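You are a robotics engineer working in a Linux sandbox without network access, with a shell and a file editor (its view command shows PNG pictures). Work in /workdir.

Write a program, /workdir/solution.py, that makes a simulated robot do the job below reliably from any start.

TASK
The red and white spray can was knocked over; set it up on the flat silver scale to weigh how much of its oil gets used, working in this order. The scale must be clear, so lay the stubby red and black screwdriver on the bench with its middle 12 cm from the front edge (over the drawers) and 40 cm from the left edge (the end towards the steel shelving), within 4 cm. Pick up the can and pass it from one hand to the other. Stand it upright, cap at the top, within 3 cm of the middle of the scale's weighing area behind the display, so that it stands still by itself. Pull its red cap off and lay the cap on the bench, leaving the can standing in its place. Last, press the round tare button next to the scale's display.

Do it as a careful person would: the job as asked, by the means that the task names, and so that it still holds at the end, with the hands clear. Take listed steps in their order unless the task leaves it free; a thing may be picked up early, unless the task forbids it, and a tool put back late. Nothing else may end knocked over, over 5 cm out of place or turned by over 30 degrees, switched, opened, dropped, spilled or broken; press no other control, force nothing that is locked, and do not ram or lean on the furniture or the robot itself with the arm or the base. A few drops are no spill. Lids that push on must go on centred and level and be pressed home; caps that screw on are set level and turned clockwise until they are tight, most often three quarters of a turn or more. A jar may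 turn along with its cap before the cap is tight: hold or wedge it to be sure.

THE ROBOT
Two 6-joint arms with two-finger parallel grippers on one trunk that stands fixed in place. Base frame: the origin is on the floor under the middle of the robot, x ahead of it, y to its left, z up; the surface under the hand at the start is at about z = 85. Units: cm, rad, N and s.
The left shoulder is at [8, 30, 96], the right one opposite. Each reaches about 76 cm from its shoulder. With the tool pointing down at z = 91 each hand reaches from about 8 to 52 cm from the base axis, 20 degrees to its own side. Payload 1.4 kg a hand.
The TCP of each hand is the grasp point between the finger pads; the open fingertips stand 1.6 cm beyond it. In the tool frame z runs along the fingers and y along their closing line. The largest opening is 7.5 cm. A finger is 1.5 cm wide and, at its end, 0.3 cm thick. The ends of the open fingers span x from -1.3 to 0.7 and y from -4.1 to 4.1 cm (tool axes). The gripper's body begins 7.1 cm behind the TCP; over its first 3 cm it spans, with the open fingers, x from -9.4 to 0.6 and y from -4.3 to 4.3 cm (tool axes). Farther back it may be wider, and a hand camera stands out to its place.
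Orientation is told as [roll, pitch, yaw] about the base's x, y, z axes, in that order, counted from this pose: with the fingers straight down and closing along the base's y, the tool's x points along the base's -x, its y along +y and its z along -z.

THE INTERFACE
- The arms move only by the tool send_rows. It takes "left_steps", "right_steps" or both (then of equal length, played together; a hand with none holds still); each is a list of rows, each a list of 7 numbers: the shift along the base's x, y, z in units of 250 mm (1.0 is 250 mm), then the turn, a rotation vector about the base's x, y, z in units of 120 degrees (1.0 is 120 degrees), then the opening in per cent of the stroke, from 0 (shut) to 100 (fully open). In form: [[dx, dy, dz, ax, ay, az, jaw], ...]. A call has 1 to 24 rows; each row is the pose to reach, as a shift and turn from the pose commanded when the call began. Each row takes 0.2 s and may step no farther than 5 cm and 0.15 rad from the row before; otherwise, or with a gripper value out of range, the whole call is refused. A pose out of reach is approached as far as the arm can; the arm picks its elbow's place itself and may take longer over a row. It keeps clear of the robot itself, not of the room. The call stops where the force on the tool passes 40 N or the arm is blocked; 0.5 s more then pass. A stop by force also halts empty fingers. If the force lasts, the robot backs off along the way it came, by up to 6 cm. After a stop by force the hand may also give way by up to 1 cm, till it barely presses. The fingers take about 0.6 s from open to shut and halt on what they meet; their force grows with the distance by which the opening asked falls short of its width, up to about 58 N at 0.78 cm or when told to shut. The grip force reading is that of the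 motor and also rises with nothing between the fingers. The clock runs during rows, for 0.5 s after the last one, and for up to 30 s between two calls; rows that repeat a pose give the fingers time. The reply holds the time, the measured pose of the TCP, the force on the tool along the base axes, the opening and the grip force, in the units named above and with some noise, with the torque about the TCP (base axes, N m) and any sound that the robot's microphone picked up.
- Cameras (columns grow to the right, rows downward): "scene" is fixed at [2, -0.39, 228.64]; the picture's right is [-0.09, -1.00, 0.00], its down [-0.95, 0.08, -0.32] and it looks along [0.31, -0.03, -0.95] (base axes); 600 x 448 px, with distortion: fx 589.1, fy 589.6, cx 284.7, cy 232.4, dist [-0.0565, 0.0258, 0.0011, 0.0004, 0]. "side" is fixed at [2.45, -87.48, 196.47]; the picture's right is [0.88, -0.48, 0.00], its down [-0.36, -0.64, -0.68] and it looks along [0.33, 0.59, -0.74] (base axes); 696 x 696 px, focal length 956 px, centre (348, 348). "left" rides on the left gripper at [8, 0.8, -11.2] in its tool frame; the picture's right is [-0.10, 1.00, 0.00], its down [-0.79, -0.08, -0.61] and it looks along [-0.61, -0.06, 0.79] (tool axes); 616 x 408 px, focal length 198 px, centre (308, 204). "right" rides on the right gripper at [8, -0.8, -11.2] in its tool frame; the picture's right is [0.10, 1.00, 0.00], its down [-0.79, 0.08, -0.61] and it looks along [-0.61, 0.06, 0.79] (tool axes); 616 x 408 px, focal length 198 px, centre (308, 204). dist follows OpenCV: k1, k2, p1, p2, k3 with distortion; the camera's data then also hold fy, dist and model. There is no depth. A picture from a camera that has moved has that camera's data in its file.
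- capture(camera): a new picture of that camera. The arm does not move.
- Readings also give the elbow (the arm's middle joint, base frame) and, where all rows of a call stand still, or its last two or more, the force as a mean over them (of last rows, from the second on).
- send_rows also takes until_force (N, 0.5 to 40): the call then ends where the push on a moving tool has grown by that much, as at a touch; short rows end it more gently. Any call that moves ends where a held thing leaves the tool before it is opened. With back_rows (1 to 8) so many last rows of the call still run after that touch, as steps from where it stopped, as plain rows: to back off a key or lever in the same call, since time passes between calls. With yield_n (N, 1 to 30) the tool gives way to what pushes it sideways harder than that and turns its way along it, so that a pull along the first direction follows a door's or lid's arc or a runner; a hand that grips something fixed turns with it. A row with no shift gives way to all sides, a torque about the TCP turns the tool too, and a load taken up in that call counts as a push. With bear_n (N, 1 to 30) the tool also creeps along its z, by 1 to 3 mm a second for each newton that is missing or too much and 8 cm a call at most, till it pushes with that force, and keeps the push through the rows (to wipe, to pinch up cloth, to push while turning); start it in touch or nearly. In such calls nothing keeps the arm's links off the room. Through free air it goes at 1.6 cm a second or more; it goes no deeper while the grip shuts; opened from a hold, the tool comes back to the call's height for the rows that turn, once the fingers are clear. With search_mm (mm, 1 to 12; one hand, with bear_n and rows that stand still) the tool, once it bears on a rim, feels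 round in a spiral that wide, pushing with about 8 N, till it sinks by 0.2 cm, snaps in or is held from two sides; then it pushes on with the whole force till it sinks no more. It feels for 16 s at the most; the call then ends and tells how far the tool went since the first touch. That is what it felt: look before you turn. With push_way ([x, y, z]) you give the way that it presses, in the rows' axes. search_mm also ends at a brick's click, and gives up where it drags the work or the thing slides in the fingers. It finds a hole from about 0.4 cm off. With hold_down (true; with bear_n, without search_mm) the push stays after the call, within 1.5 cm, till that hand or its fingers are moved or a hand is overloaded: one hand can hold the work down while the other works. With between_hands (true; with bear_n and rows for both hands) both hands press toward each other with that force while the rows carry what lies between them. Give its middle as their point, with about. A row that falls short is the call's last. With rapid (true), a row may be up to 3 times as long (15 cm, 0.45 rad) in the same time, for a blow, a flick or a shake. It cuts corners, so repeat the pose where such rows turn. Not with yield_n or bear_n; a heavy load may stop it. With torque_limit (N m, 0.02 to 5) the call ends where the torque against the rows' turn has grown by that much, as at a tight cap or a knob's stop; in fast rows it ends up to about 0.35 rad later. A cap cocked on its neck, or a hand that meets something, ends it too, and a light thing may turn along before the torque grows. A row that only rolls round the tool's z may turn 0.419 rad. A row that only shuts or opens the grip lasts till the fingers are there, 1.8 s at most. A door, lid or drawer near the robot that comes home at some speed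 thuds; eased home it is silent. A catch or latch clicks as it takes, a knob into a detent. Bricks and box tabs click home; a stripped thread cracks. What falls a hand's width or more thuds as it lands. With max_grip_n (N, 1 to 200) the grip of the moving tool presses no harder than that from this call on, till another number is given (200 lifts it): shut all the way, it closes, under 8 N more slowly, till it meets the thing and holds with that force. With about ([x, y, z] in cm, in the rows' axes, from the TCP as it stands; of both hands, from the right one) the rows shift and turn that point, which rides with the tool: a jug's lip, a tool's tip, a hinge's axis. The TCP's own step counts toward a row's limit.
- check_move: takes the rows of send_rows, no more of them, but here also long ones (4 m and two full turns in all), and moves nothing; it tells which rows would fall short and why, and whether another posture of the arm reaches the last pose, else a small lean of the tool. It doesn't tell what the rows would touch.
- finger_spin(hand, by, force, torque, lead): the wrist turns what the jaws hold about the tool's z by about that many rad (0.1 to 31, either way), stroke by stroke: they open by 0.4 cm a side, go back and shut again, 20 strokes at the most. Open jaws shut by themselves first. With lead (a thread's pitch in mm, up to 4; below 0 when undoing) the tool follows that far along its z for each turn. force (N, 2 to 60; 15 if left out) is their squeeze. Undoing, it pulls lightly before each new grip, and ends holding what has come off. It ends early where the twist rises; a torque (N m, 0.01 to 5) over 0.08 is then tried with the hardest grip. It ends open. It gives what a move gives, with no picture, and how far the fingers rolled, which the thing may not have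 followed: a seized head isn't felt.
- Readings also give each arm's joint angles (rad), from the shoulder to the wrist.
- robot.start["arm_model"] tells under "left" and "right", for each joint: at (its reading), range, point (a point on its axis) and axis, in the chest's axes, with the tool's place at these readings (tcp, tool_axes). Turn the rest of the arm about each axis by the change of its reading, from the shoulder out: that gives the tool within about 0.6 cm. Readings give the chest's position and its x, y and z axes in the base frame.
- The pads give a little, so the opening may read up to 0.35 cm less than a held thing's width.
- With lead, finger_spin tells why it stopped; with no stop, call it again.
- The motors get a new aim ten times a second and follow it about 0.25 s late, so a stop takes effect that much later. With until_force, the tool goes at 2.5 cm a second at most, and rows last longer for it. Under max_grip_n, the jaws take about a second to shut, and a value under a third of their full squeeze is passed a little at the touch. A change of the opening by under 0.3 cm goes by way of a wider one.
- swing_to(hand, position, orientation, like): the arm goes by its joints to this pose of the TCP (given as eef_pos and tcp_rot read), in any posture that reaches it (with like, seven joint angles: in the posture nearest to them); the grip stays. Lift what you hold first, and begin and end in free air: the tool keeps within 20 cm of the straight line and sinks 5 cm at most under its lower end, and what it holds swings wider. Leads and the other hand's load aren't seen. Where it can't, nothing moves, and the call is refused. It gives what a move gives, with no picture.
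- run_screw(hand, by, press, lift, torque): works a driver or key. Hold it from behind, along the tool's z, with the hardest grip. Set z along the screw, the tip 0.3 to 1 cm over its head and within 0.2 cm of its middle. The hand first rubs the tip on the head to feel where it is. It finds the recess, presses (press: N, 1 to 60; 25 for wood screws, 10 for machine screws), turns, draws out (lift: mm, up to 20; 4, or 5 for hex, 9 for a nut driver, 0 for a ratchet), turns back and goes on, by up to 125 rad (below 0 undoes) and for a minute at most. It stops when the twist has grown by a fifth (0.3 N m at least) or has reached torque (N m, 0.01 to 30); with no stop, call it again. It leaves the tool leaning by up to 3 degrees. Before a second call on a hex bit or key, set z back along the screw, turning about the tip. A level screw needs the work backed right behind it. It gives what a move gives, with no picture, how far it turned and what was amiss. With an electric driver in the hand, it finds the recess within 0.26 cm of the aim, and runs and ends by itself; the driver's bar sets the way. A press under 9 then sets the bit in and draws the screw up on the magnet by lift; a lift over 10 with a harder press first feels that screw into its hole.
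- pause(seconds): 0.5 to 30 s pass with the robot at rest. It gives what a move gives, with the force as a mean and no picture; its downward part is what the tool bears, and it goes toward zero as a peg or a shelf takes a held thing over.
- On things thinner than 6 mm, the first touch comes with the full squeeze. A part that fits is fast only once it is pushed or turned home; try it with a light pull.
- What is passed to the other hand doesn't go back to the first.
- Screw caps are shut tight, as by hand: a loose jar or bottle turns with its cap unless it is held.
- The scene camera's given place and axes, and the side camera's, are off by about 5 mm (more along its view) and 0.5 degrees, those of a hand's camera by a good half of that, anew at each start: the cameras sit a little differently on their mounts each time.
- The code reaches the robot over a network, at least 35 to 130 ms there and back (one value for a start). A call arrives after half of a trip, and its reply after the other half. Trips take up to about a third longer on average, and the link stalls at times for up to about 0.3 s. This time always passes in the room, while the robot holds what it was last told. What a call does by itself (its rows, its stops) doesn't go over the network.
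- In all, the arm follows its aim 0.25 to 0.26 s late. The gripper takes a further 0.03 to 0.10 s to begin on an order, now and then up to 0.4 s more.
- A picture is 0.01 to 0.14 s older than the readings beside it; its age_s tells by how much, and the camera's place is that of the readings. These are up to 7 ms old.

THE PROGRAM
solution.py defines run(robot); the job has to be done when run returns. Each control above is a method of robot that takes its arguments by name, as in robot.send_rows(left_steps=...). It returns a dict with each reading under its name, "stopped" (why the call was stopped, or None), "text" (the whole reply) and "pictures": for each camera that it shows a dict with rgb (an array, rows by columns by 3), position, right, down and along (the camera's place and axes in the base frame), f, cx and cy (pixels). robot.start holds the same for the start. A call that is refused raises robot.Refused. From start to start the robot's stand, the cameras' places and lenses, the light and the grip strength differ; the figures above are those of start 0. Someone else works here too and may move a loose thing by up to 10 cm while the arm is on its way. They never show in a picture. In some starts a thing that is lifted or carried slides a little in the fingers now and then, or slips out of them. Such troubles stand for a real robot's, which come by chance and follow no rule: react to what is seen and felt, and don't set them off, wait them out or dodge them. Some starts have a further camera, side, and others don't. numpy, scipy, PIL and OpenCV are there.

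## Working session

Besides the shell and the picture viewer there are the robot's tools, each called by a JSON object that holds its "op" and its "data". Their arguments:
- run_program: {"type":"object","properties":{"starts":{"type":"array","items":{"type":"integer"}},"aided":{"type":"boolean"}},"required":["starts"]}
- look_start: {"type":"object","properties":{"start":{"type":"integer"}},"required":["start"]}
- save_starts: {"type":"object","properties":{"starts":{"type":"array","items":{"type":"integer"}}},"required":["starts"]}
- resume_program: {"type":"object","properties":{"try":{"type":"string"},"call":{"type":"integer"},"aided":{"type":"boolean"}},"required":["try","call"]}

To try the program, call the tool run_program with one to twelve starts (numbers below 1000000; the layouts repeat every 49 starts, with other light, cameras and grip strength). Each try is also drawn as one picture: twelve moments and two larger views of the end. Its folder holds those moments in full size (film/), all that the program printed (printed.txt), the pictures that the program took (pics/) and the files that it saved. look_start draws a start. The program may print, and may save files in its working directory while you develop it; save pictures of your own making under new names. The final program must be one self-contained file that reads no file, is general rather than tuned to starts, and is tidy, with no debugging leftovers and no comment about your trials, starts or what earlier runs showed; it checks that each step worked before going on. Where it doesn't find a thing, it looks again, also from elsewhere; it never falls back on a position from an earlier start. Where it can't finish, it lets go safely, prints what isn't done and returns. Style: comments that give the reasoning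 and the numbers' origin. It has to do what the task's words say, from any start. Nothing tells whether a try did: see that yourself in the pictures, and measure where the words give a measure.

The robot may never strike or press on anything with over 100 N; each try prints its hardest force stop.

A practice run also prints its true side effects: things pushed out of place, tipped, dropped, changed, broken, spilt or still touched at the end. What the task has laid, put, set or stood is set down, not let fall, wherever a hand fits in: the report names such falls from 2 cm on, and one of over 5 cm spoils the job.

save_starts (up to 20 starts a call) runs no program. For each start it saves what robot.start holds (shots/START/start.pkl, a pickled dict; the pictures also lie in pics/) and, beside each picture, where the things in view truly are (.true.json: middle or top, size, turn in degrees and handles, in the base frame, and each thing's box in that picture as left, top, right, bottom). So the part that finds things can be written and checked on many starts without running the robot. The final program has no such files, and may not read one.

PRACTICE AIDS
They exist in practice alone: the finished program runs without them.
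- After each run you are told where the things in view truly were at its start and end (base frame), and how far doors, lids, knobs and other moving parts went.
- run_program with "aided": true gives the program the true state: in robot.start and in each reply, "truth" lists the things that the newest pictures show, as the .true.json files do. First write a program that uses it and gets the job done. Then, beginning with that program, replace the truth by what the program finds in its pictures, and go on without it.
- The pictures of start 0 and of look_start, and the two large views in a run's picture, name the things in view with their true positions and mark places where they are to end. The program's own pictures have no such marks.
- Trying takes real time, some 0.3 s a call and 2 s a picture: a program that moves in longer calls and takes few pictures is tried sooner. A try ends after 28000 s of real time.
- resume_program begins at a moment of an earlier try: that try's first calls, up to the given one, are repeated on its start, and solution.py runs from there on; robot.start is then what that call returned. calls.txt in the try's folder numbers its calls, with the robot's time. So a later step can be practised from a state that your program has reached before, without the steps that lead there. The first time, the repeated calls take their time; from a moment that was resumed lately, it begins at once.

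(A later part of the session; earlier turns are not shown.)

```bash
cd /workdir; cat dev/wrap.py dev/build.sh dev/common.py dev/sum.py dev/tr.sh dev/ed.py; ls dev runs | head -120
```

```text
# ---- development wrapper (not part of the final program)
import pickle, traceback, time as _time
np.set_printoptions(precision=2, suppress=True, linewidth=220)
_run = run
def run(robot):
    out = open('trace.txt', 'w'); calls = []; fits = []; state = {'truth': None, 'depth': 0}
    def say(*a): print('%3d' % len(calls), ' ' * state['depth'], *a, file=out, flush=True)
    class Proxy:
        start = robot.start; Refused = robot.Refused
        def __getattr__(s, n):
            def f(**kw):
                r = getattr(robot, n)(**kw); calls.append((n, kw, {k: (v if k != 'pictures' else {c: dict(p) for c, p in v.items()}) for k, v in r.items()}))
                if r.get('truth') and n == 'capture': state['truth'] = r['truth']
                ex = [x for x in r.get('text', '').split('\n') if x and not x.startswith(('left_', 'right_', 'chest', 'clock', 'left joints', 'right joints'))]
                if ex and n != 'capture': say('TEXT', ex)
                return r
            return f
    def desc(T): return '%s az%.0f p%.0f' % (place(T).round(1), np.degrees(heading(axis(T))), lean(T) - 90)
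    def hook(cls, name, after=None, before=None):
        if not hasattr(cls, name): return
        f = getattr(cls, name)
        def g(s, *a, **k):
            if before: before(s, *a, **k)
            r = f(s, *a, **k)
            if after: after(s, r, *a, **k)
            return r
        setattr(cls, name, g)
    def err(n):
        def f(s, r, goal, *a, **k):
            E = np.linalg.inv(goal) @ s.pose()
            say(s.name[0], n, desc(goal), 'err', place(E), np.degrees(rotation_between(np.eye(4), E)).round(1), 'sp%.1f' % s.solve(goal)[1], 'w', s.reading('grip_width'))
        return f
    for n in ('settle', 'travel', 'set_down'): hook(Arm, n, err(n))
    hook(Arm, 'move', err('.move'))
    hook(Arm, 'push', lambda s, r, f, *a, **k: say(s.name[0], 'push', f, 'at', place(s.pose()), 'p%.1f' % (lean(s.pose()) - 90), 'F', s.reading('wrist_force'), 'w', s.reading('grip_width')))
    hook(Arm, 'relax', lambda s, r: say(s.name[0], 'relax', desc(s.pose())))
    hook(Arm, 'set_jaws', lambda s, r, o: say(s.name[0], 'jaws %.1f' % o, s.reading('grip_width'), s.reading('gripper_force'), desc(s.pose())))
    hook(Arm, 'look', lambda s, r: say(s.name[0], '.look twist', np.degrees(s.twist), 'n', len(s.levels), 'off', s.offset, 'mount', np.median(s.mounts or [np.zeros(6)], axis=0)[:3]))
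    hook(Arm, 'check_load', lambda s, r: say(s.name[0], 'tool in load', desc(np.linalg.inv(s.held))))
    def fit(s, r, view, guess, spread):
        if s is FINGERS or state.get('searching'): return
        note(s, r, view, guess)
    def note(s, r, view, guess=None):
        if r[0] is None: return say('FIT none')
        name = getattr(s, 'name', 'scale'); T = r[0]; tr = ''
        key = {'can': ('penetrating oil can', 8.1), 'cap': ('lid', 2.3), 'screwdriver': ('stubby screwdriver', 4.75)}.get(name)
        for t in state['truth'] or []:
            if key and t['name'] == key[0]: tr = 'true %s tilt %s est-true %s' % (t['centre'], t.get('tilt'), at(T, key[1] * UP) - t['centre'])
        say('FIT#%d' % len(fits), name, '%.2f' % r[1], desc(T), 'moved %s' % (at(T, s.middle) - at(guess, s.middle)) if guess is not None else 'search', tr)
        fits.append(([k for k, v in globals().items() if v is s][0], len(calls) - 1 - [c[0] for c in calls][::-1].index('capture'), view.pose.copy(), view.clear > 0, T, r[1], guess))
    hook(Model, 'fit', fit)
    def enter(*a, **k): state['searching'] = state.get('searching', 0) + 1
    def leave(): state['searching'] -= 1; return not state['searching']
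    hook(Model, 'search', lambda s, r, view, *a, **k: leave() and note(s, r, view), enter)
    hook(Model, 'best_of', lambda s, r, view, g: leave() and note(s, r, view, g[0][0]), enter)
    hook(Bench, 'seek', lambda s, r, view, m, a, reach: leave() and (note(m, r, view) if reach > 20 else say('.rival %.2f' % r[1], desc(r[0]) if r[1] else '')), enter)
    for n in 'get_bearings clear_scale hand_over stand_can pull_cap lay_cap tare recover'.split():
        hook(Job, n, None, (lambda n: lambda s, *a, **k: (say('=====', n), state.update(job=s)))(n))
    ti = Trouble.__init__
    Trouble.__init__ = lambda s, *a: (say('TROUBLE', *a), ti(s, *a))[1]
    t0 = _time.process_time()
    try: _run(Proxy())
    except Exception: say(traceback.format_exc()); print(traceback.format_exc()[-500:])
    say('cpu %.0f' % (_time.process_time() - t0))
    j = state.get('job'); say('goal', j.goal, 'offs', [a.offset for a in j.arms], 'twists', [np.degrees(a.twist) for a in j.arms])
    pickle.dump(dict(start={k: (v if k != 'pictures' else {c: dict(p) for c, p in v.items()}) for k, v in robot.start.items()}, calls=calls, fits=fits, top=j.heights.top if j and j.heights else None), open('log.pkl', 'wb'))
cd /workdir; cat src/a_geom.py src/b_vision.py src/c_arm.py src/d_job.py > dev/clean.py
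if [ "$1" = final ]; then cp dev/clean.py solution.py; else cat dev/clean.py dev/wrap.py > solution.py; fi
python -c "import solution"
import pickle,json,sys,time,glob
np.set_printoptions(precision=2,suppress=True,linewidth=200)
def shot(s): return pickle.load(open(f'shots/{s}/start.pkl','rb'))
def off(s):
    T={t['name']:t for t in json.load(open(f'shots/{s}/pics/000_scene.true.json'))['things']}
    return np.array(T['parts scale pan']['top'])-[59.8,0,86.8]
def overlay(view,model,T,text='',size=300):
    if isinstance(model,Round):
        P=outline_of(view,model,T)
    else: P=apply(T,np.vstack([rectangle(np.zeros(3),SCALE_HALF,2,12)[0],rectangle(DISPLAY,DISPLAY_HALF,.3,6)[0],TARE+.9*circle(12)]))
    u=view.project(P); v=np.clip(u,0,view.rgb.shape[1::-1]); c=(v.min(0)+v.max(0))/2; k=size/(np.ptp(v,axis=0).max()*1.25+10)
    M=np.array([[k,0,size/2-k*c[0]],[0,k,size/2-k*c[1]]])
    im=cv2.warpAffine(np.uint8(255*(view.rgb/255)**.75),M,(size,size),flags=cv2.INTER_CUBIC)
    for p in np.clip(u*k+M[:,2],-999,999): cv2.circle(im,(int(p[0]*16),int(p[1]*16)),20,(0,255,0),-1,cv2.LINE_AA,4)
    cv2.putText(im,text,(3,14),0,.5,(255,255,0),1,cv2.LINE_AA); return im
def sheet(ims,n=6,name='v/a.png'):
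    ims=list(ims)+[0*ims[0]]*(-len(ims)%n)
    cv2.imwrite(name,np.vstack([np.hstack(ims[i:i+n]) for i in range(0,len(ims),n)])[:,:,::-1])

def outline_of(view,model,T):
    got=[]; e=view.edges; view.edges=lambda p,b:(got.append(p[0]),e(p,b))[1]
    w=model.probe(view,T[None])[1][0]; del view.edges
    nf=model.faces.shape[1]; no=len(got[0])
    return np.vstack(got)[np.r_[w[nf:nf+no],w[nf+2*no:]]>1e-4]
def fakejob(L):
    class R: start=L['start']
    j=Job(R); 
    sc=[f for f in L['fits'] if f[0]=='SCALE' and f[3].shape[0]!=408][-1][4]; j.scale=sc; j.front=shift(place(sc)[0]-25,place(sc)[1],85)
    j.heights=Heights(View(L['start']['pictures']['scene']),sc,j.front); j.heights.top=L['top']; j.giver,j.taker=j.arms[::-1]
    return j
exec(open('dev/fits.py').read().split("if __name__")[0])
import re
for d in sorted(glob.glob('runs/'+sys.argv[1]+'*'),key=lambda d:int(d.split('start')[1])):
    L=pickle.load(open(d+'/log.pkl','rb')); last={}
    for n,kw,r in L['calls']:
        for t in (r.get('truth') or []): last[t['name']]=t
    tr=open(d+'/trace.txt').read()
    heard=[(i+1,r['heard']) for i,(n,kw,r) in enumerate(L['calls']) if r.get('heard')]
    out=d[5:]+' %s'%heard
    if last:
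        o=np.array(last['parts scale pan']['top'])-[59.8,0,86.8]; g=np.array([float(x) for x in re.search(r'goal \[(.*?)\]',tr).group(1).split()])
        out+=' goalerr %s lid %s'%((g-o-[45,20,85])[:2].round(1),(last['lid']['centre']-o).round(1))
    out+=' minscore '+' '.join('%s:%.2f#%d'%(k[:3],*min((f[5],i) for i,f in enumerate(L['fits']) if f[0]==k)) for k in sorted({f[0] for f in L['fits']}))
    print(out)
# usage: tr.sh run pattern [from to]
grep -E "$2" /workdir/runs/$1/trace.txt | awk -v a=${3:-0} -v b=${4:-999} '$1>=a && $1<=b' | sed -E 's/true \[[^]]*\] tilt/tilt/' | tr -s ' ' | cut -c1-${W:-130}
def sub(f,*pairs):
    s=open('/workdir/'+f).read()
    for a,b in pairs:
        assert s.count(a)==1,(f,a,s.count(a)); s=s.replace(a,b)
    open('/workdir/'+f,'w').write(s)
def between(f,a,b,new):
    s=open('/workdir/'+f).read(); i=s.index(a); j=s.index(b,i) if b else len(s)
    open('/workdir/'+f,'w').write(s[:i]+new+s[j:])
dev:
build.sh
calib.pkl
calib.py
calib2.py
clean.py
common.py
e1.py
e2.py
e3.py
e4.py
e5.py
e6.py
ed.py
exp_base.py
exp_pull.py
fits.py
full.py
grid.py
kin.py
mkexp.py
moves.py
old.py
reach.py
rect.py
show.py
sum.py
sysid.py
t1.py
t10.py
t11.py
t12.py
t2.py
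t3.py
t4.py
t5.py
t6.py
t7.py
t8.py
t9.py
tr.sh
wrap.py

runs:
003_start0
004_start0
005_start0
005_start4
005_start7
006_start0
007_start0
007_start11
008_start0
009_start0
010_start0
011_start1
011_start2
011_start3
011_start4
012_start1
012_start2
012_start3
012_start5
013_start1
013_start2
013_start3
013_start5
014_start1
014_start5
014_start6
014_start7
014_start8
014_start9
015_start7
016_start7
```

```bash
cd /workdir; for s in 7 8 9; do echo "--- $s"; W=170 sh dev/tr.sh 014_start$s 'FIT.*screw|TROUB|====|jaws|TEXT|tool in|rival' 0 75 | head -60; done
```

```text
--- 7
 0 ===== get_bearings
 7 l jaws 7.5 7.51 0.0 [ 44.3 0.9 102.9] az-37 p50
 11 r jaws 7.5 7.51 0.0 [ 49.2 -13.8 103. ] az20 p55
 17 ===== clear_scale
 19 FIT#5 screwdriver 0.50 [58.1 -5. 88.5] az-92 p-0 search tilt 0 est-true [0.15 0.26 0.1 ]
 20 l jaws 7.5 7.51 0.0 [ 45.2 -0. 103.1] az-37 p50
 21 .rival 0.56 [57.8 -4.8 88.5] az-96 p-0
 21 FIT#6 screwdriver 0.60 [58.1 -5.1 88.2] az-93 p2 moved [-0.02 -0.13 -0.5 ] tilt 0 est-true [ 0.13 0.13 -0.4 ]
 22 l jaws 6.4 6.39 0.0 [ 45.3 -0.1 103. ] az-36 p50
 24 .rival 0.42 [57.7 -4.6 88.5] az-77 p-0
 24 FIT#7 screwdriver 0.56 [58. -5.4 88.1] az-78 p2 moved [ 1.03 -0.21 -0.09] tilt 0 est-true [ 1.16 -0.08 -0.49]
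 27 l jaws 0.0 3.92 53.2 [57.9 -6.8 88.6] az-72 p32
 28 TROUBLE the screwdriver slipped out of the left hand
 28 ===== recover
 29 TEXT ['stopped in row 1 (left hand): the held thing left the tool; the commanded pose is now the measured one']
 29 TROUBLE the left hand stopped: stopped in row 1 (left hand): the held thing left the tool; the commanded pose is now the measured one
 29 ===== get_bearings
 29 ===== clear_scale
 31 FIT#10 screwdriver 0.47 [55.7 -2.7 88.5] az-84 p-0 search tilt 22 est-true [0.33 0.24 0.1 ]
 33 l jaws 7.5 7.47 0.1 [ 45. 0.9 103. ] az-37 p50
 34 .rival 0.55 [55.5 -2.4 88.5] az-90 p-0
 34 FIT#11 screwdriver 0.58 [55.8 -2.8 88.2] az-86 p2 moved [-0.1 -0.08 -0.46] tilt 22 est-true [ 0.23 0.16 -0.36]
 35 l jaws 6.4 6.39 0.1 [ 45. 0.9 103. ] az-36 p51
 37 .rival 0.41 [56. -6.9 88.5] az96 p-0
 37 FIT#12 screwdriver 0.53 [55.8 -3.5 88. ] az-81 p3 moved [ 0.44 -0.61 -0.3 ] tilt 22 est-true [ 0.67 -0.46 -0.67]
 40 l jaws 0.0 3.49 52.8 [55.9 -4.6 88.6] az-78 p35
 42 FIT#13 screwdriver 0.54 [55.4 -1.8 91. ] az-86 p4 moved [ 0.15 -1.2 -0.12] tilt 18 est-true [ 0.45 -0.64 -0.46]
 42 l tool in load [-0.5 -0. 0.5] az8 p-57
 44 FIT#14 screwdriver 0.59 [42.5 14.6 90.4] az-65 p5 moved [-0.29 0.66 -0.04] tilt 14 est-true [ 0.31 0.21 -0.85]
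 44 l tool in load [-0.5 -0.1 1.2] az8 p-58
 51 l jaws 5.1 5.06 0.0 [42.9 13. 86.5] az-60 p36
 54 l jaws 7.5 7.43 0.1 [ 35.9 14.4 103. ] az-28 p55
 55 .rival 0.55 [41.7 14.7 86.7] az-68 p-0
 55 FIT#15 screwdriver 0.56 [42. 14.6 86.4] az-68 p-1 moved [-1.01 0.44 -0.27] tilt 22 est-true [-0.18 0.49 -0.17]
 55 ===== stand_can
 58 r jaws 7.5 7.51 0.0 [ 50.4 -40.8 103. ] az-14 p55
 59 .rival 0.67 [ 55.4 -35.9 88.3] az-59 p-0
 59 r jaws 7.5 7.51 0.0 [ 50.4 -40.8 103. ] az-14 p55
 61 .rival 0.39 [ 56.1 -23.5 88.3] az-84 p-0
 64 .rival 0.40 [ 62.4 -48.1 88.3] az-62 p-0
 68 r jaws 0.0 6.54 53.4 [ 58. -40.1 88.2] az-52 p59
 70 r tool in load [-0.1 -0. 4.6] az0 p-31
 70 ===== hand_over
--- 8
 0 ===== get_bearings
 7 l jaws 7.5 7.51 0.1 [ 44.5 0.1 103.1] az-38 p50
 11 r jaws 7.5 7.5 0.1 [ 43.6 -10.3 102.9] az28 p55
 17 ===== clear_scale
 19 FIT#5 screwdriver 0.49 [52.9 -0.5 88.5] az-92 p-0 search tilt 0 est-true [-0.1 -0.23 0.1 ]
 20 l jaws 7.5 7.51 0.0 [ 44.7 0.9 103. ] az-37 p50
 21 .rival 0.56 [52.6 -0.3 88.5] az-93 p-0
 21 FIT#6 screwdriver 0.59 [52.8 -0.5 88.2] az-92 p1 moved [-0.07 -0.05 -0.37] tilt 0 est-true [-0.17 -0.28 -0.27]
 22 l jaws 6.4 6.41 0.0 [ 44.7 0.7 103.1] az-36 p50
 24 .rival 0.52 [59.5 -0.3 88.5] az-63 p-0
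 24 FIT#7 screwdriver 0.54 [59.6 -0.4 88.4] az-62 p1 moved [9.18 0.64 0.26] tilt 42 est-true [ 1.81 -0.14 -0.11]
 24 TROUBLE the screwdriver is not where it was
 24 ===== recover
 26 l jaws 8.0 7.5 0.1 [52.3 0.8 93.5] az-86 p42
 28 ===== get_bearings
 28 ===== clear_scale
 29 FIT#10 screwdriver 0.50 [59.8 0. 88.5] az-92 p-0 search tilt 42 est-true [-0.32 -0.23 0. ]
 30 l jaws 7.5 7.5 0.0 [ 47.9 2.9 103.1] az-33 p50
 31 .rival 0.53 [60.1 -0. 88.5] az-101 p-0
 31 FIT#11 screwdriver 0.56 [60.1 -0.2 88.3] az-92 p2 moved [ 0.24 -0.19 -0.37] tilt 42 est-true [-0.07 -0.42 -0.37]
 32 l jaws 6.4 6.4 0.1 [ 48. 2.9 103. ] az-32 p50
 34 .rival 0.40 [ 62.2 -15.2 88.5] az94 p-0
 34 FIT#12 screwdriver 0.41 [ 62.2 -15.4 88.5] az94 p0 moved [ 1.96 -5.77 0.33] tilt 42 est-true [ 1.88 -6.2 -0.05]
 34 TROUBLE the screwdriver is not where it was
 34 ===== recover
 36 l jaws 8.0 7.5 0.0 [58.9 1.3 93.2] az-74 p35
 38 ===== get_bearings
 38 ===== clear_scale
 39 FIT#15 screwdriver 0.50 [59.8 0. 88.5] az-92 p-0 search tilt 42 est-true [-0.31 -0.23 0. ]
 40 l jaws 7.5 7.5 0.0 [ 47.8 2.8 103. ] az-33 p50
 41 .rival 0.54 [59.8 0.1 88.5] az-94 p-0
 41 FIT#16 screwdriver 0.56 [60.1 -0.1 88.2] az-93 p1 moved [ 0.23 -0.11 -0.38] tilt 42 est-true [-0.08 -0.34 -0.38]
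 42 l jaws 6.4 6.4 0.1 [ 48. 2.8 103.1] az-33 p50
 44 .rival 0.48 [ 62.5 -13.6 86.7] az-80 p-0
 44 FIT#17 screwdriver 0.49 [ 62.5 -13.4 86.8] az-80 p0 moved [ 3.36 -13.29 -1.37] tilt 42 est-true [ 3.28 -13.63 -1.75]
 44 TROUBLE the screwdriver is not where it was
 44 ===== recover
 46 l jaws 8.0 7.52 0.1 [58.9 1.3 93.3] az-73 p35
 48 ===== get_bearings
 48 ===== clear_scale
 49 FIT#20 screwdriver 0.50 [59.8 0. 88.5] az-92 p-0 search tilt 42 est-true [-0.32 -0.23 0. ]
 50 l jaws 7.5 7.52 0.0 [ 47.9 2.9 103.1] az-33 p50
 51 .rival 0.55 [59.8 0.1 88.5] az-94 p-0
 51 FIT#21 screwdriver 0.57 [60.1 -0.1 88.2] az-92 p2 moved [ 0.24 -0.1 -0.4 ] tilt 42 est-true [-0.08 -0.32 -0.4 ]
 52 l jaws 6.4 6.41 0.1 [ 47.9 2.9 103.2] az-33 p50
 54 .rival 0.40 [ 61.1 -13.5 88.5] az101 p-0
 54 FIT#22 screwdriver 0.40 [ 61.1 -13.6 88.5] az101 p0 moved [ 0.25 -4.09 0.39] tilt 42 est-true [ 0.18 -4.41 -0.02]
 54 TROUBLE the screwdriver is not where it was
 54 ===== recover
 56 l jaws 8.0 7.49 0.1 [58.9 1.3 93.1] az-74 p35
 58 ===== get_bearings
 58 ===== clear_scale
 59 FIT#25 screwdriver 0.50 [59.8 0. 88.5] az-92 p-0 search tilt 42 est-true [-0.32 -0.23 0. ]
 60 l jaws 7.5 7.49 0.1 [ 48. 2.8 103.1] az-33 p50
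 61 .rival 0.54 [59.8 0.1 88.5] az-94 p-0
 61 FIT#26 screwdriver 0.56 [60.1 -0.1 88.3] az-92 p2 moved [ 0.27 -0.1 -0.38] tilt 42 est-true [-0.05 -0.33 -0.38]
 62 l jaws 6.4 6.42 0.0 [ 48. 2.8 103.1] az-33 p50
 64 .rival 0.51 [59.7 -0.1 88.5] az-75 p-0
 64 FIT#27 screwdriver 0.49 [60. -0.4 88.3] az-87 p1 moved [ 0.33 -0.34 0.07] tilt 42 est-true [ 0.29 -0.67 -0.31]
 68 l jaws 0.0 3.19 52.9 [60.3 -2. 89. ] az-72 p37
--- 9
 0 ===== get_bearings
 7 l jaws 7.5 7.5 0.0 [ 46.7 3.2 103. ] az-33 p50
 11 r jaws 7.5 7.49 0.0 [ 49.4 -9. 103. ] az25 p50
 17 ===== clear_scale
 19 FIT#5 screwdriver 0.62 [58.1 -0.1 88.5] az-92 p-0 search tilt 0 est-true [0.12 0.11 0.1 ]
 20 l jaws 7.5 7.5 0.0 [ 46.2 3. 103. ] az-34 p50
 21 .rival 0.58 [57.6 0.1 88.5] az-92 p-0
 21 FIT#6 screwdriver 0.61 [58.1 -0.2 88.2] az-93 p2 moved [-0.08 -0.08 -0.43] tilt 0 est-true [ 0.04 0.03 -0.33]
 22 l jaws 6.4 6.42 0.1 [ 46.3 3. 103.1] az-33 p50
 24 .rival 0.54 [57.9 0.2 88.5] az-83 p-0
 24 FIT#7 screwdriver 0.56 [58.3 -0.6 88.3] az-98 p3 moved [-0.23 -0.33 -0.01] tilt 0 est-true [-0.19 -0.3 -0.34]
 27 l jaws 0.0 3.62 52.0 [57.9 -1.9 88.8] az-80 p32
 29 FIT#8 screwdriver 0.56 [57.4 1.7 90.8] az-93 p2 moved [-0.03 -0.46 0.21] tilt 1 est-true [ 0.16 -0.07 -0.09]
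 29 l tool in load [-0.4 -0. 1.3] az16 p-57
 30 TEXT ['stopped in row 19 (left hand): the held thing left the tool; the commanded pose is now the measured one']
 30 TROUBLE the left hand stopped: stopped in row 19 (left hand): the held thing left the tool; the commanded pose is now the measured one
 30 ===== recover
 32 l jaws 1.6 1.56 0.1 [43.7 11.9 92.3] az7 p44
 34 ===== get_bearings
 34 ===== clear_scale
 35 FIT#11 screwdriver 0.63 [45.7 8.3 86.7] az-8 p-0 search tilt 0 est-true [0.26 0.06 0.1 ]
 37 l jaws 7.5 7.51 0.1 [ 41.6 12.2 102.8] az-27 p55
 38 .rival 0.42 [48.9 4.7 86.7] az126 p-0
 38 FIT#12 screwdriver 0.55 [45.4 8.4 86.6] az-7 p1 moved [-0.29 0.21 -0.14] tilt 0 est-true [-0.03 0.27 -0.04]
 39 l jaws 6.4 6.4 0.0 [ 41.7 12.2 102.8] az-27 p55
 41 .rival 0.48 [45.2 8.4 86.7] az-8 p-0
 41 FIT#13 screwdriver 0.50 [45.4 8.3 86.7] az-8 p2 moved [-0. -0.16 0.01] tilt 0 est-true [-0.04 0.11 -0.03]
 45 l jaws 0.0 3.47 52.0 [47.1 8.3 86.9] az-7 p55
 47 FIT#14 screwdriver 0.59 [44.4 8.6 90.3] az-7 p6 moved [ 0.56 -0.06 -0.45] tilt 1 est-true [ 0.47 0.04 -0.46]
 47 l tool in load [-0.4 0. 1.2] az-0 p-40
 49 FIT#15 screwdriver 0.60 [40.5 13.2 89.5] az15 p1 moved [-0.03 -0.03 -0.05] tilt 5 est-true [ 0.49 0.19 -0.5 ]
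 49 l tool in load [-0.4 0.1 1.2] az-0 p-41
 54 l jaws 5.1 5.07 0.2 [41.6 13.9 86.8] az15 p50
 57 l jaws 7.5 7.46 0.0 [ 35.7 18.3 103. ] az-22 p55
 58 .rival 0.58 [39.8 13.6 86.7] az18 p-0
 58 FIT#16 screwdriver 0.58 [40.1 13.7 86.5] az15 p1 moved [-0.32 0.35 -0.3 ] tilt 0 est-true [ 0.1 0.37 -0.2 ]
 58 ===== stand_can
 61 r jaws 7.5 7.49 0.1 [ 50.2 -36.6 102.9] az-9 p55
 62 .rival 0.70 [ 55.5 -30.5 88.3] az-60 p-0
 62 r jaws 7.5 7.49 0.1 [ 50.2 -36.6 102.9] az-9 p55
 64 .rival 0.41 [ 53.3 -19.2 88.3] az-74 p-0
 67 .rival 0.40 [ 62.5 -43.4 88.3] az-62 p-0
 71 r jaws 0.0 6.52 52.3 [ 57.8 -34.8 88.3] az-52 p59
 73 r tool in load [-0. -0.1 4.7] az0 p-30
 73 ===== hand_over
```

```bash
cd /workdir; cat dev/fits.py dev/t8.py; sh dev/build.sh; python dev/full.py 014_start8:12,17,27,26
```

```text
exec(open('dev/clean.py').read()+open('dev/common.py').read())
def load(d): return pickle.load(open(glob.glob(f'runs/{d}*')[0]+'/log.pkl','rb'))
def fitview(L,i):
    n,c,pose,clear,T,sc,g=L['fits'][i]; v=View(list(L['calls'][c][2]['pictures'].values())[0]); v.pose=pose; v.clear=np.float32(clear); return globals()[n],v,T,sc,g
if __name__=='__main__':
    ims=[]
    for a in sys.argv[1:]:
        d,_,sel=a.partition(':'); L=load(d)
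        for i in (map(int,sel.split(',')) if sel else range(len(L['fits']))):
            m,v,T,sc,g=fitview(L,i); ims.append(overlay(v,m,T,'%s #%d %.2f'%(d,i,sc),240))
    sheet(ims,min(5,len(ims)))
exec(open('dev/fits.py').read().split("if __name__")[0])
ims=[]
for a in sys.argv[1:]:
    d,_,sel=a.partition(':'); L=load(d)
    for i in (map(int,sel.split(',')) if sel else range(len(L['fits']))):
        m,v,T,sc,g=fitview(L,i)
        if not isinstance(m,Round): continue
        g=T if g is None else g
        t=time.time(); X,s=m.fit(v,g,(.5,.5,.5,3,3,0) if v.rgb.shape[0]==408 else resting_spread(g)); t=time.time()-t
        key = {'can': ('penetrating oil can', 8.1), 'cap': ('lid', 2.3), 'screwdriver': ('stubby screwdriver', 4.75)}[m.name]
        tr=[x for x in L['calls'][L['fits'][i][1]][2].get('truth',[]) if x['name']==key[0]]
        c=tr[0]['centre'] if tr else np.nan
        print(d,i,m.name[:3],'%.2f>%.2f'%(sc,s),'old',(at(T,key[1]*UP)-c).round(1),'new',(at(X,key[1]*UP)-c).round(1),'az%.0f>%.0f lean%.0f>%.0f'%(np.degrees(heading(axis(T))),np.degrees(heading(axis(X))),lean(T),lean(X)),'%.1fs'%t)
        ims.append(overlay(v,m,X,'%s #%d %.2f'%(d,i,s),220))
sheet(ims,min(7,len(ims)))
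```

View /workdir/v/a.png

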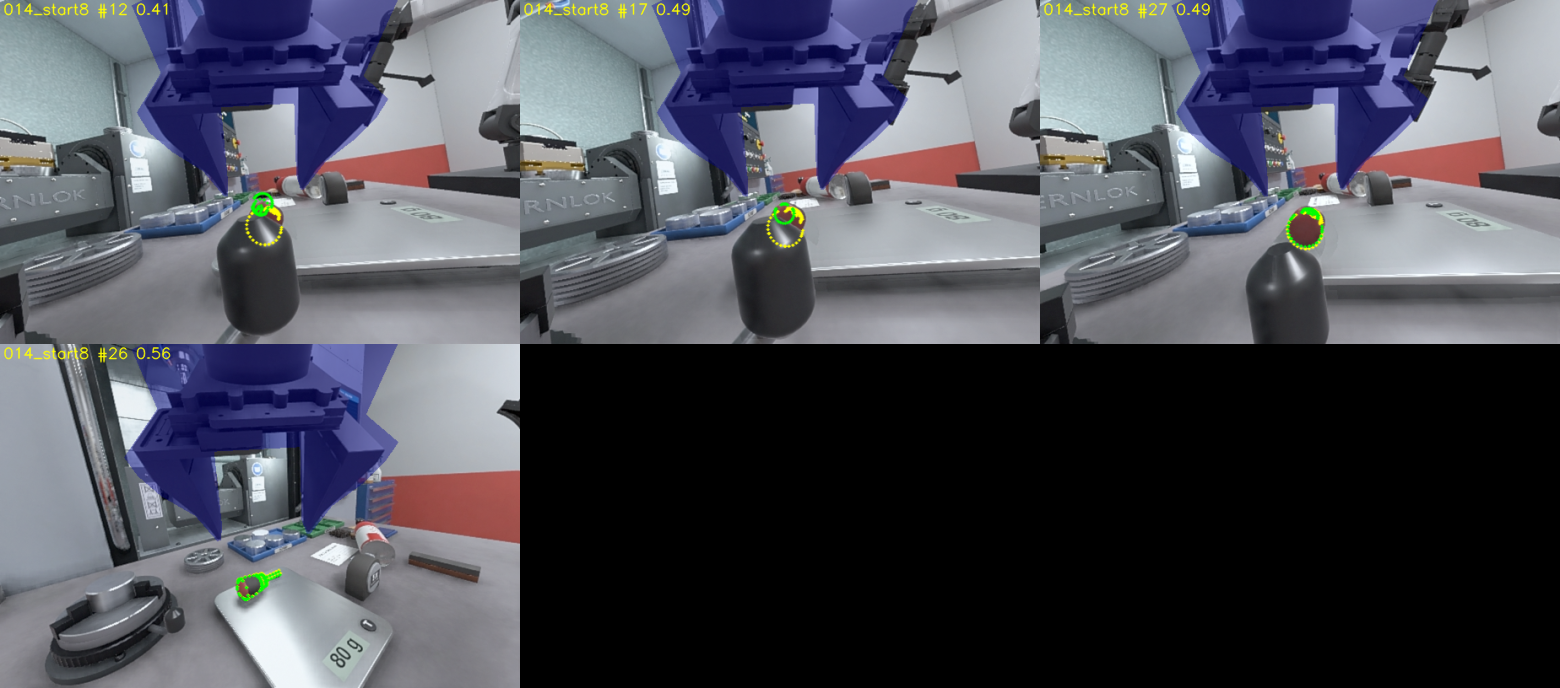

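```bash
cd /workdir; W=170 sh dev/tr.sh 014_start8 'FIT.*screw|TROUB|====|jaws|TEXT|tool in|settle|travel|set_down' 63 110 | head -50; python dev/fits.py 014_start8:28,29,30,31,32
```

```text
 63 l travel [58.9 1.2 93.5] az-72 p38 err [-0.19 -0.01 -0.15] [-0.4 0.1 -0. ] sp2.8 w 6.42
 64 FIT#27 screwdriver 0.49 [60. -0.4 88.3] az-87 p1 moved [ 0.33 -0.34 0.07] tilt 42 est-true [ 0.29 -0.67 -0.31]
 66 l settle [59.3 -0.1 91.3] az-72 p38 err [-0.11 0.04 0.07] [ 0.1 -0.2 0. ] sp2.7 w 6.42
 67 l settle [59.9 -1.8 88.5] az-72 p38 err [-0.2 0.11 -0.14] [ 0.1 -0.1 0. ] sp2.4 w 6.42
 68 l jaws 0.0 3.19 52.9 [60.3 -2. 89. ] az-72 p37
 70 FIT#28 screwdriver 0.48 [60.2 -1.6 92.1] az-93 p-9 moved [ 0.6 -3.46 1.89] tilt 57 est-true [-0.33 -3.75 1.58]
 70 l tool in load [-0.1 -0.6 -1.6] az14 p-40
 71 l travel [38.1 20.9 90.6] az-62 p52 err [-0.14 -0.02 0.01] [ 0.1 -0.2 0.2] sp8.7 w 3.19
 72 FIT#29 screwdriver 0.48 [39.1 18.8 90.4] az-80 p3 moved [ 0.07 -0.59 -0. ] tilt 62 est-true [ 0.81 -4.77 0.13]
 72 l tool in load [-0.2 -0.5 -2.1] az14 p-39
 73 l settle [38.1 21.5 88.9] az-62 p52 err [-0.03 -0.07 0.01] [ 0.2 -0.3 -0.2] sp8.3 w 3.19
 75 l set_down [38.1 21.5 87.7] az-62 p52 err [ 0.51 -0.26 0.13] [ 0.5 0.9 -0.3] sp8.0 w 3.21
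 77 l jaws 4.8 4.79 0.0 [37.8 21.6 87.3] az-63 p53
 79 l travel [ 30.7 18.9 103. ] az-24 p55 err [-0.04 -0.03 -0.06] [ 0.2 -0.3 -0. ] sp6.3 w 4.79
 80 l jaws 7.5 7.48 0.0 [ 30.7 18.9 103.1] az-24 p55
 81 FIT#30 screwdriver 0.61 [37. 24.5 86.7] az-75 p2 moved [-1.57 5.09 -0.17] tilt 78 est-true [-0.84 -0.38 0.13]
 81 TROUBLE the screwdriver doesn't lie in its place
 81 ===== recover
 82 l jaws 9.1 7.48 0.0 [ 30.7 18.9 103.1] az-24 p55
 84 l travel [ 31. 40. 105.] az20 p60 err [0.04 0.05 0.13] [-0. 0.5 0.1] sp4.6 w 7.48
 84 ===== get_bearings
 84 ===== clear_scale
 85 l travel [ 28.7 22.9 103. ] az-17 p55 err [-0.02 -0.14 -0.15] [-0.1 -0.1 -0.1] sp5.7 w 7.48
 85 l jaws 7.5 7.48 0.1 [ 28.6 22.8 103.1] az-17 p55
 86 FIT#31 screwdriver 0.62 [37.1 24.5 86.5] az-74 p4 moved [ 0.21 0.04 -0.32] tilt 78 est-true [-0.63 -0.34 -0.19]
 87 l travel [ 28.9 22.9 103. ] az-17 p55 err [0.06 0.01 0.14] [0.2 0.3 0.2] sp5.7 w 7.48
 87 l jaws 7.5 7.48 0.1 [ 28.9 22.9 102.8] az-18 p55
 88 FIT#32 screwdriver 0.63 [37.1 24.6 86.6] az-73 p5 moved [0.07 0.08 0. ] tilt 78 est-true [-0.56 -0.26 -0.19]
 89 l jaws 6.4 6.38 0.1 [ 28.9 22.9 102.8] az-18 p55
 90 l travel [37.3 24. 93.3] az-73 p70 err [ 0.08 -0.03 0.09] [0.3 0.3 0.1] sp5.4 w 6.38
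 91 FIT#33 screwdriver 0.51 [37.2 24.7 86.5] az-71 p5 moved [ 0.25 0.2 -0.05] tilt 78 est-true [-0.31 -0.07 -0.24]
 92 l settle [37.5 23.4 90.5] az-73 p70 err [-0.03 0.02 0.01] [0.5 0.2 0.1] sp6.5 w 6.38
 93 l settle [37.7 22.7 87. ] az-73 p70 err [0. 0.01 0.05] [ 0.3 0.2 -0.4] sp8.0 w 6.38
 94 l jaws 0.0 3.08 53.3 [37.8 22.6 86.9] az-74 p70
 96 FIT#34 screwdriver 0.62 [37.1 24.5 90.5] az-73 p22 moved [ 0.14 -0.57 -1.84] tilt 78 est-true [-0.33 -0.58 -2.01]
 96 l tool in load [-1.1 0.1 0.7] az0 p-42
 97 l travel [38.5 18.6 90.8] az-70 p48 err [ 0.04 -0.01 0.07] [-0.1 0.2 -0.3] sp8.4 w 3.08
 98 FIT#35 screwdriver 0.60 [38.2 19.2 89.6] az-70 p1 moved [-0. -0.02 -0.1 ] tilt 82 est-true [-0.07 -1.11 -1.49]
 98 l tool in load [-1.1 0.1 0.7] az0 p-43
 99 l settle [38.5 18.7 89. ] az-70 p47 err [0.04 0.07 0.01] [-0. 0.2 -0.1] sp8.3 w 3.08
101 l set_down [38.5 18.7 87.8] az-70 p47 err [ 0.63 -0.29 0.18] [ 0.6 1.1 -0.6] sp8.3 w 3.08
103 l jaws 4.7 4.72 0.1 [38.1 18.8 87.3] az-71 p48
105 l travel [ 30.7 18.9 103. ] az-24 p55 err [-0.05 -0.03 -0.05] [ 0.2 -0.1 -0. ] sp6.3 w 4.72
106 l jaws 7.5 7.51 0.1 [ 30.7 18.9 103.2] az-24 p55
107 FIT#36 screwdriver 0.59 [37.6 18.9 86.5] az-68 p-0 moved [-0.42 -0.38 -0.22] tilt 78 est-true [-0.59 -0.35 0.08]
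107 ===== stand_can
108 l travel [ 31. 40. 105.] az20 p60 err [ 0.05 -0.02 0.15] [0.1 0.5 0.2] sp4.5 w 7.51
110 r travel [ 44.7 -36.7 103. ] az-10 p55 err [ 0.11 -0.07 0.03] [0. 0.2 0.2] sp6.9 w 7.5
110 r jaws 7.5 7.5 0.1 [ 44.6 -36.8 102.9] az-10 p55
```

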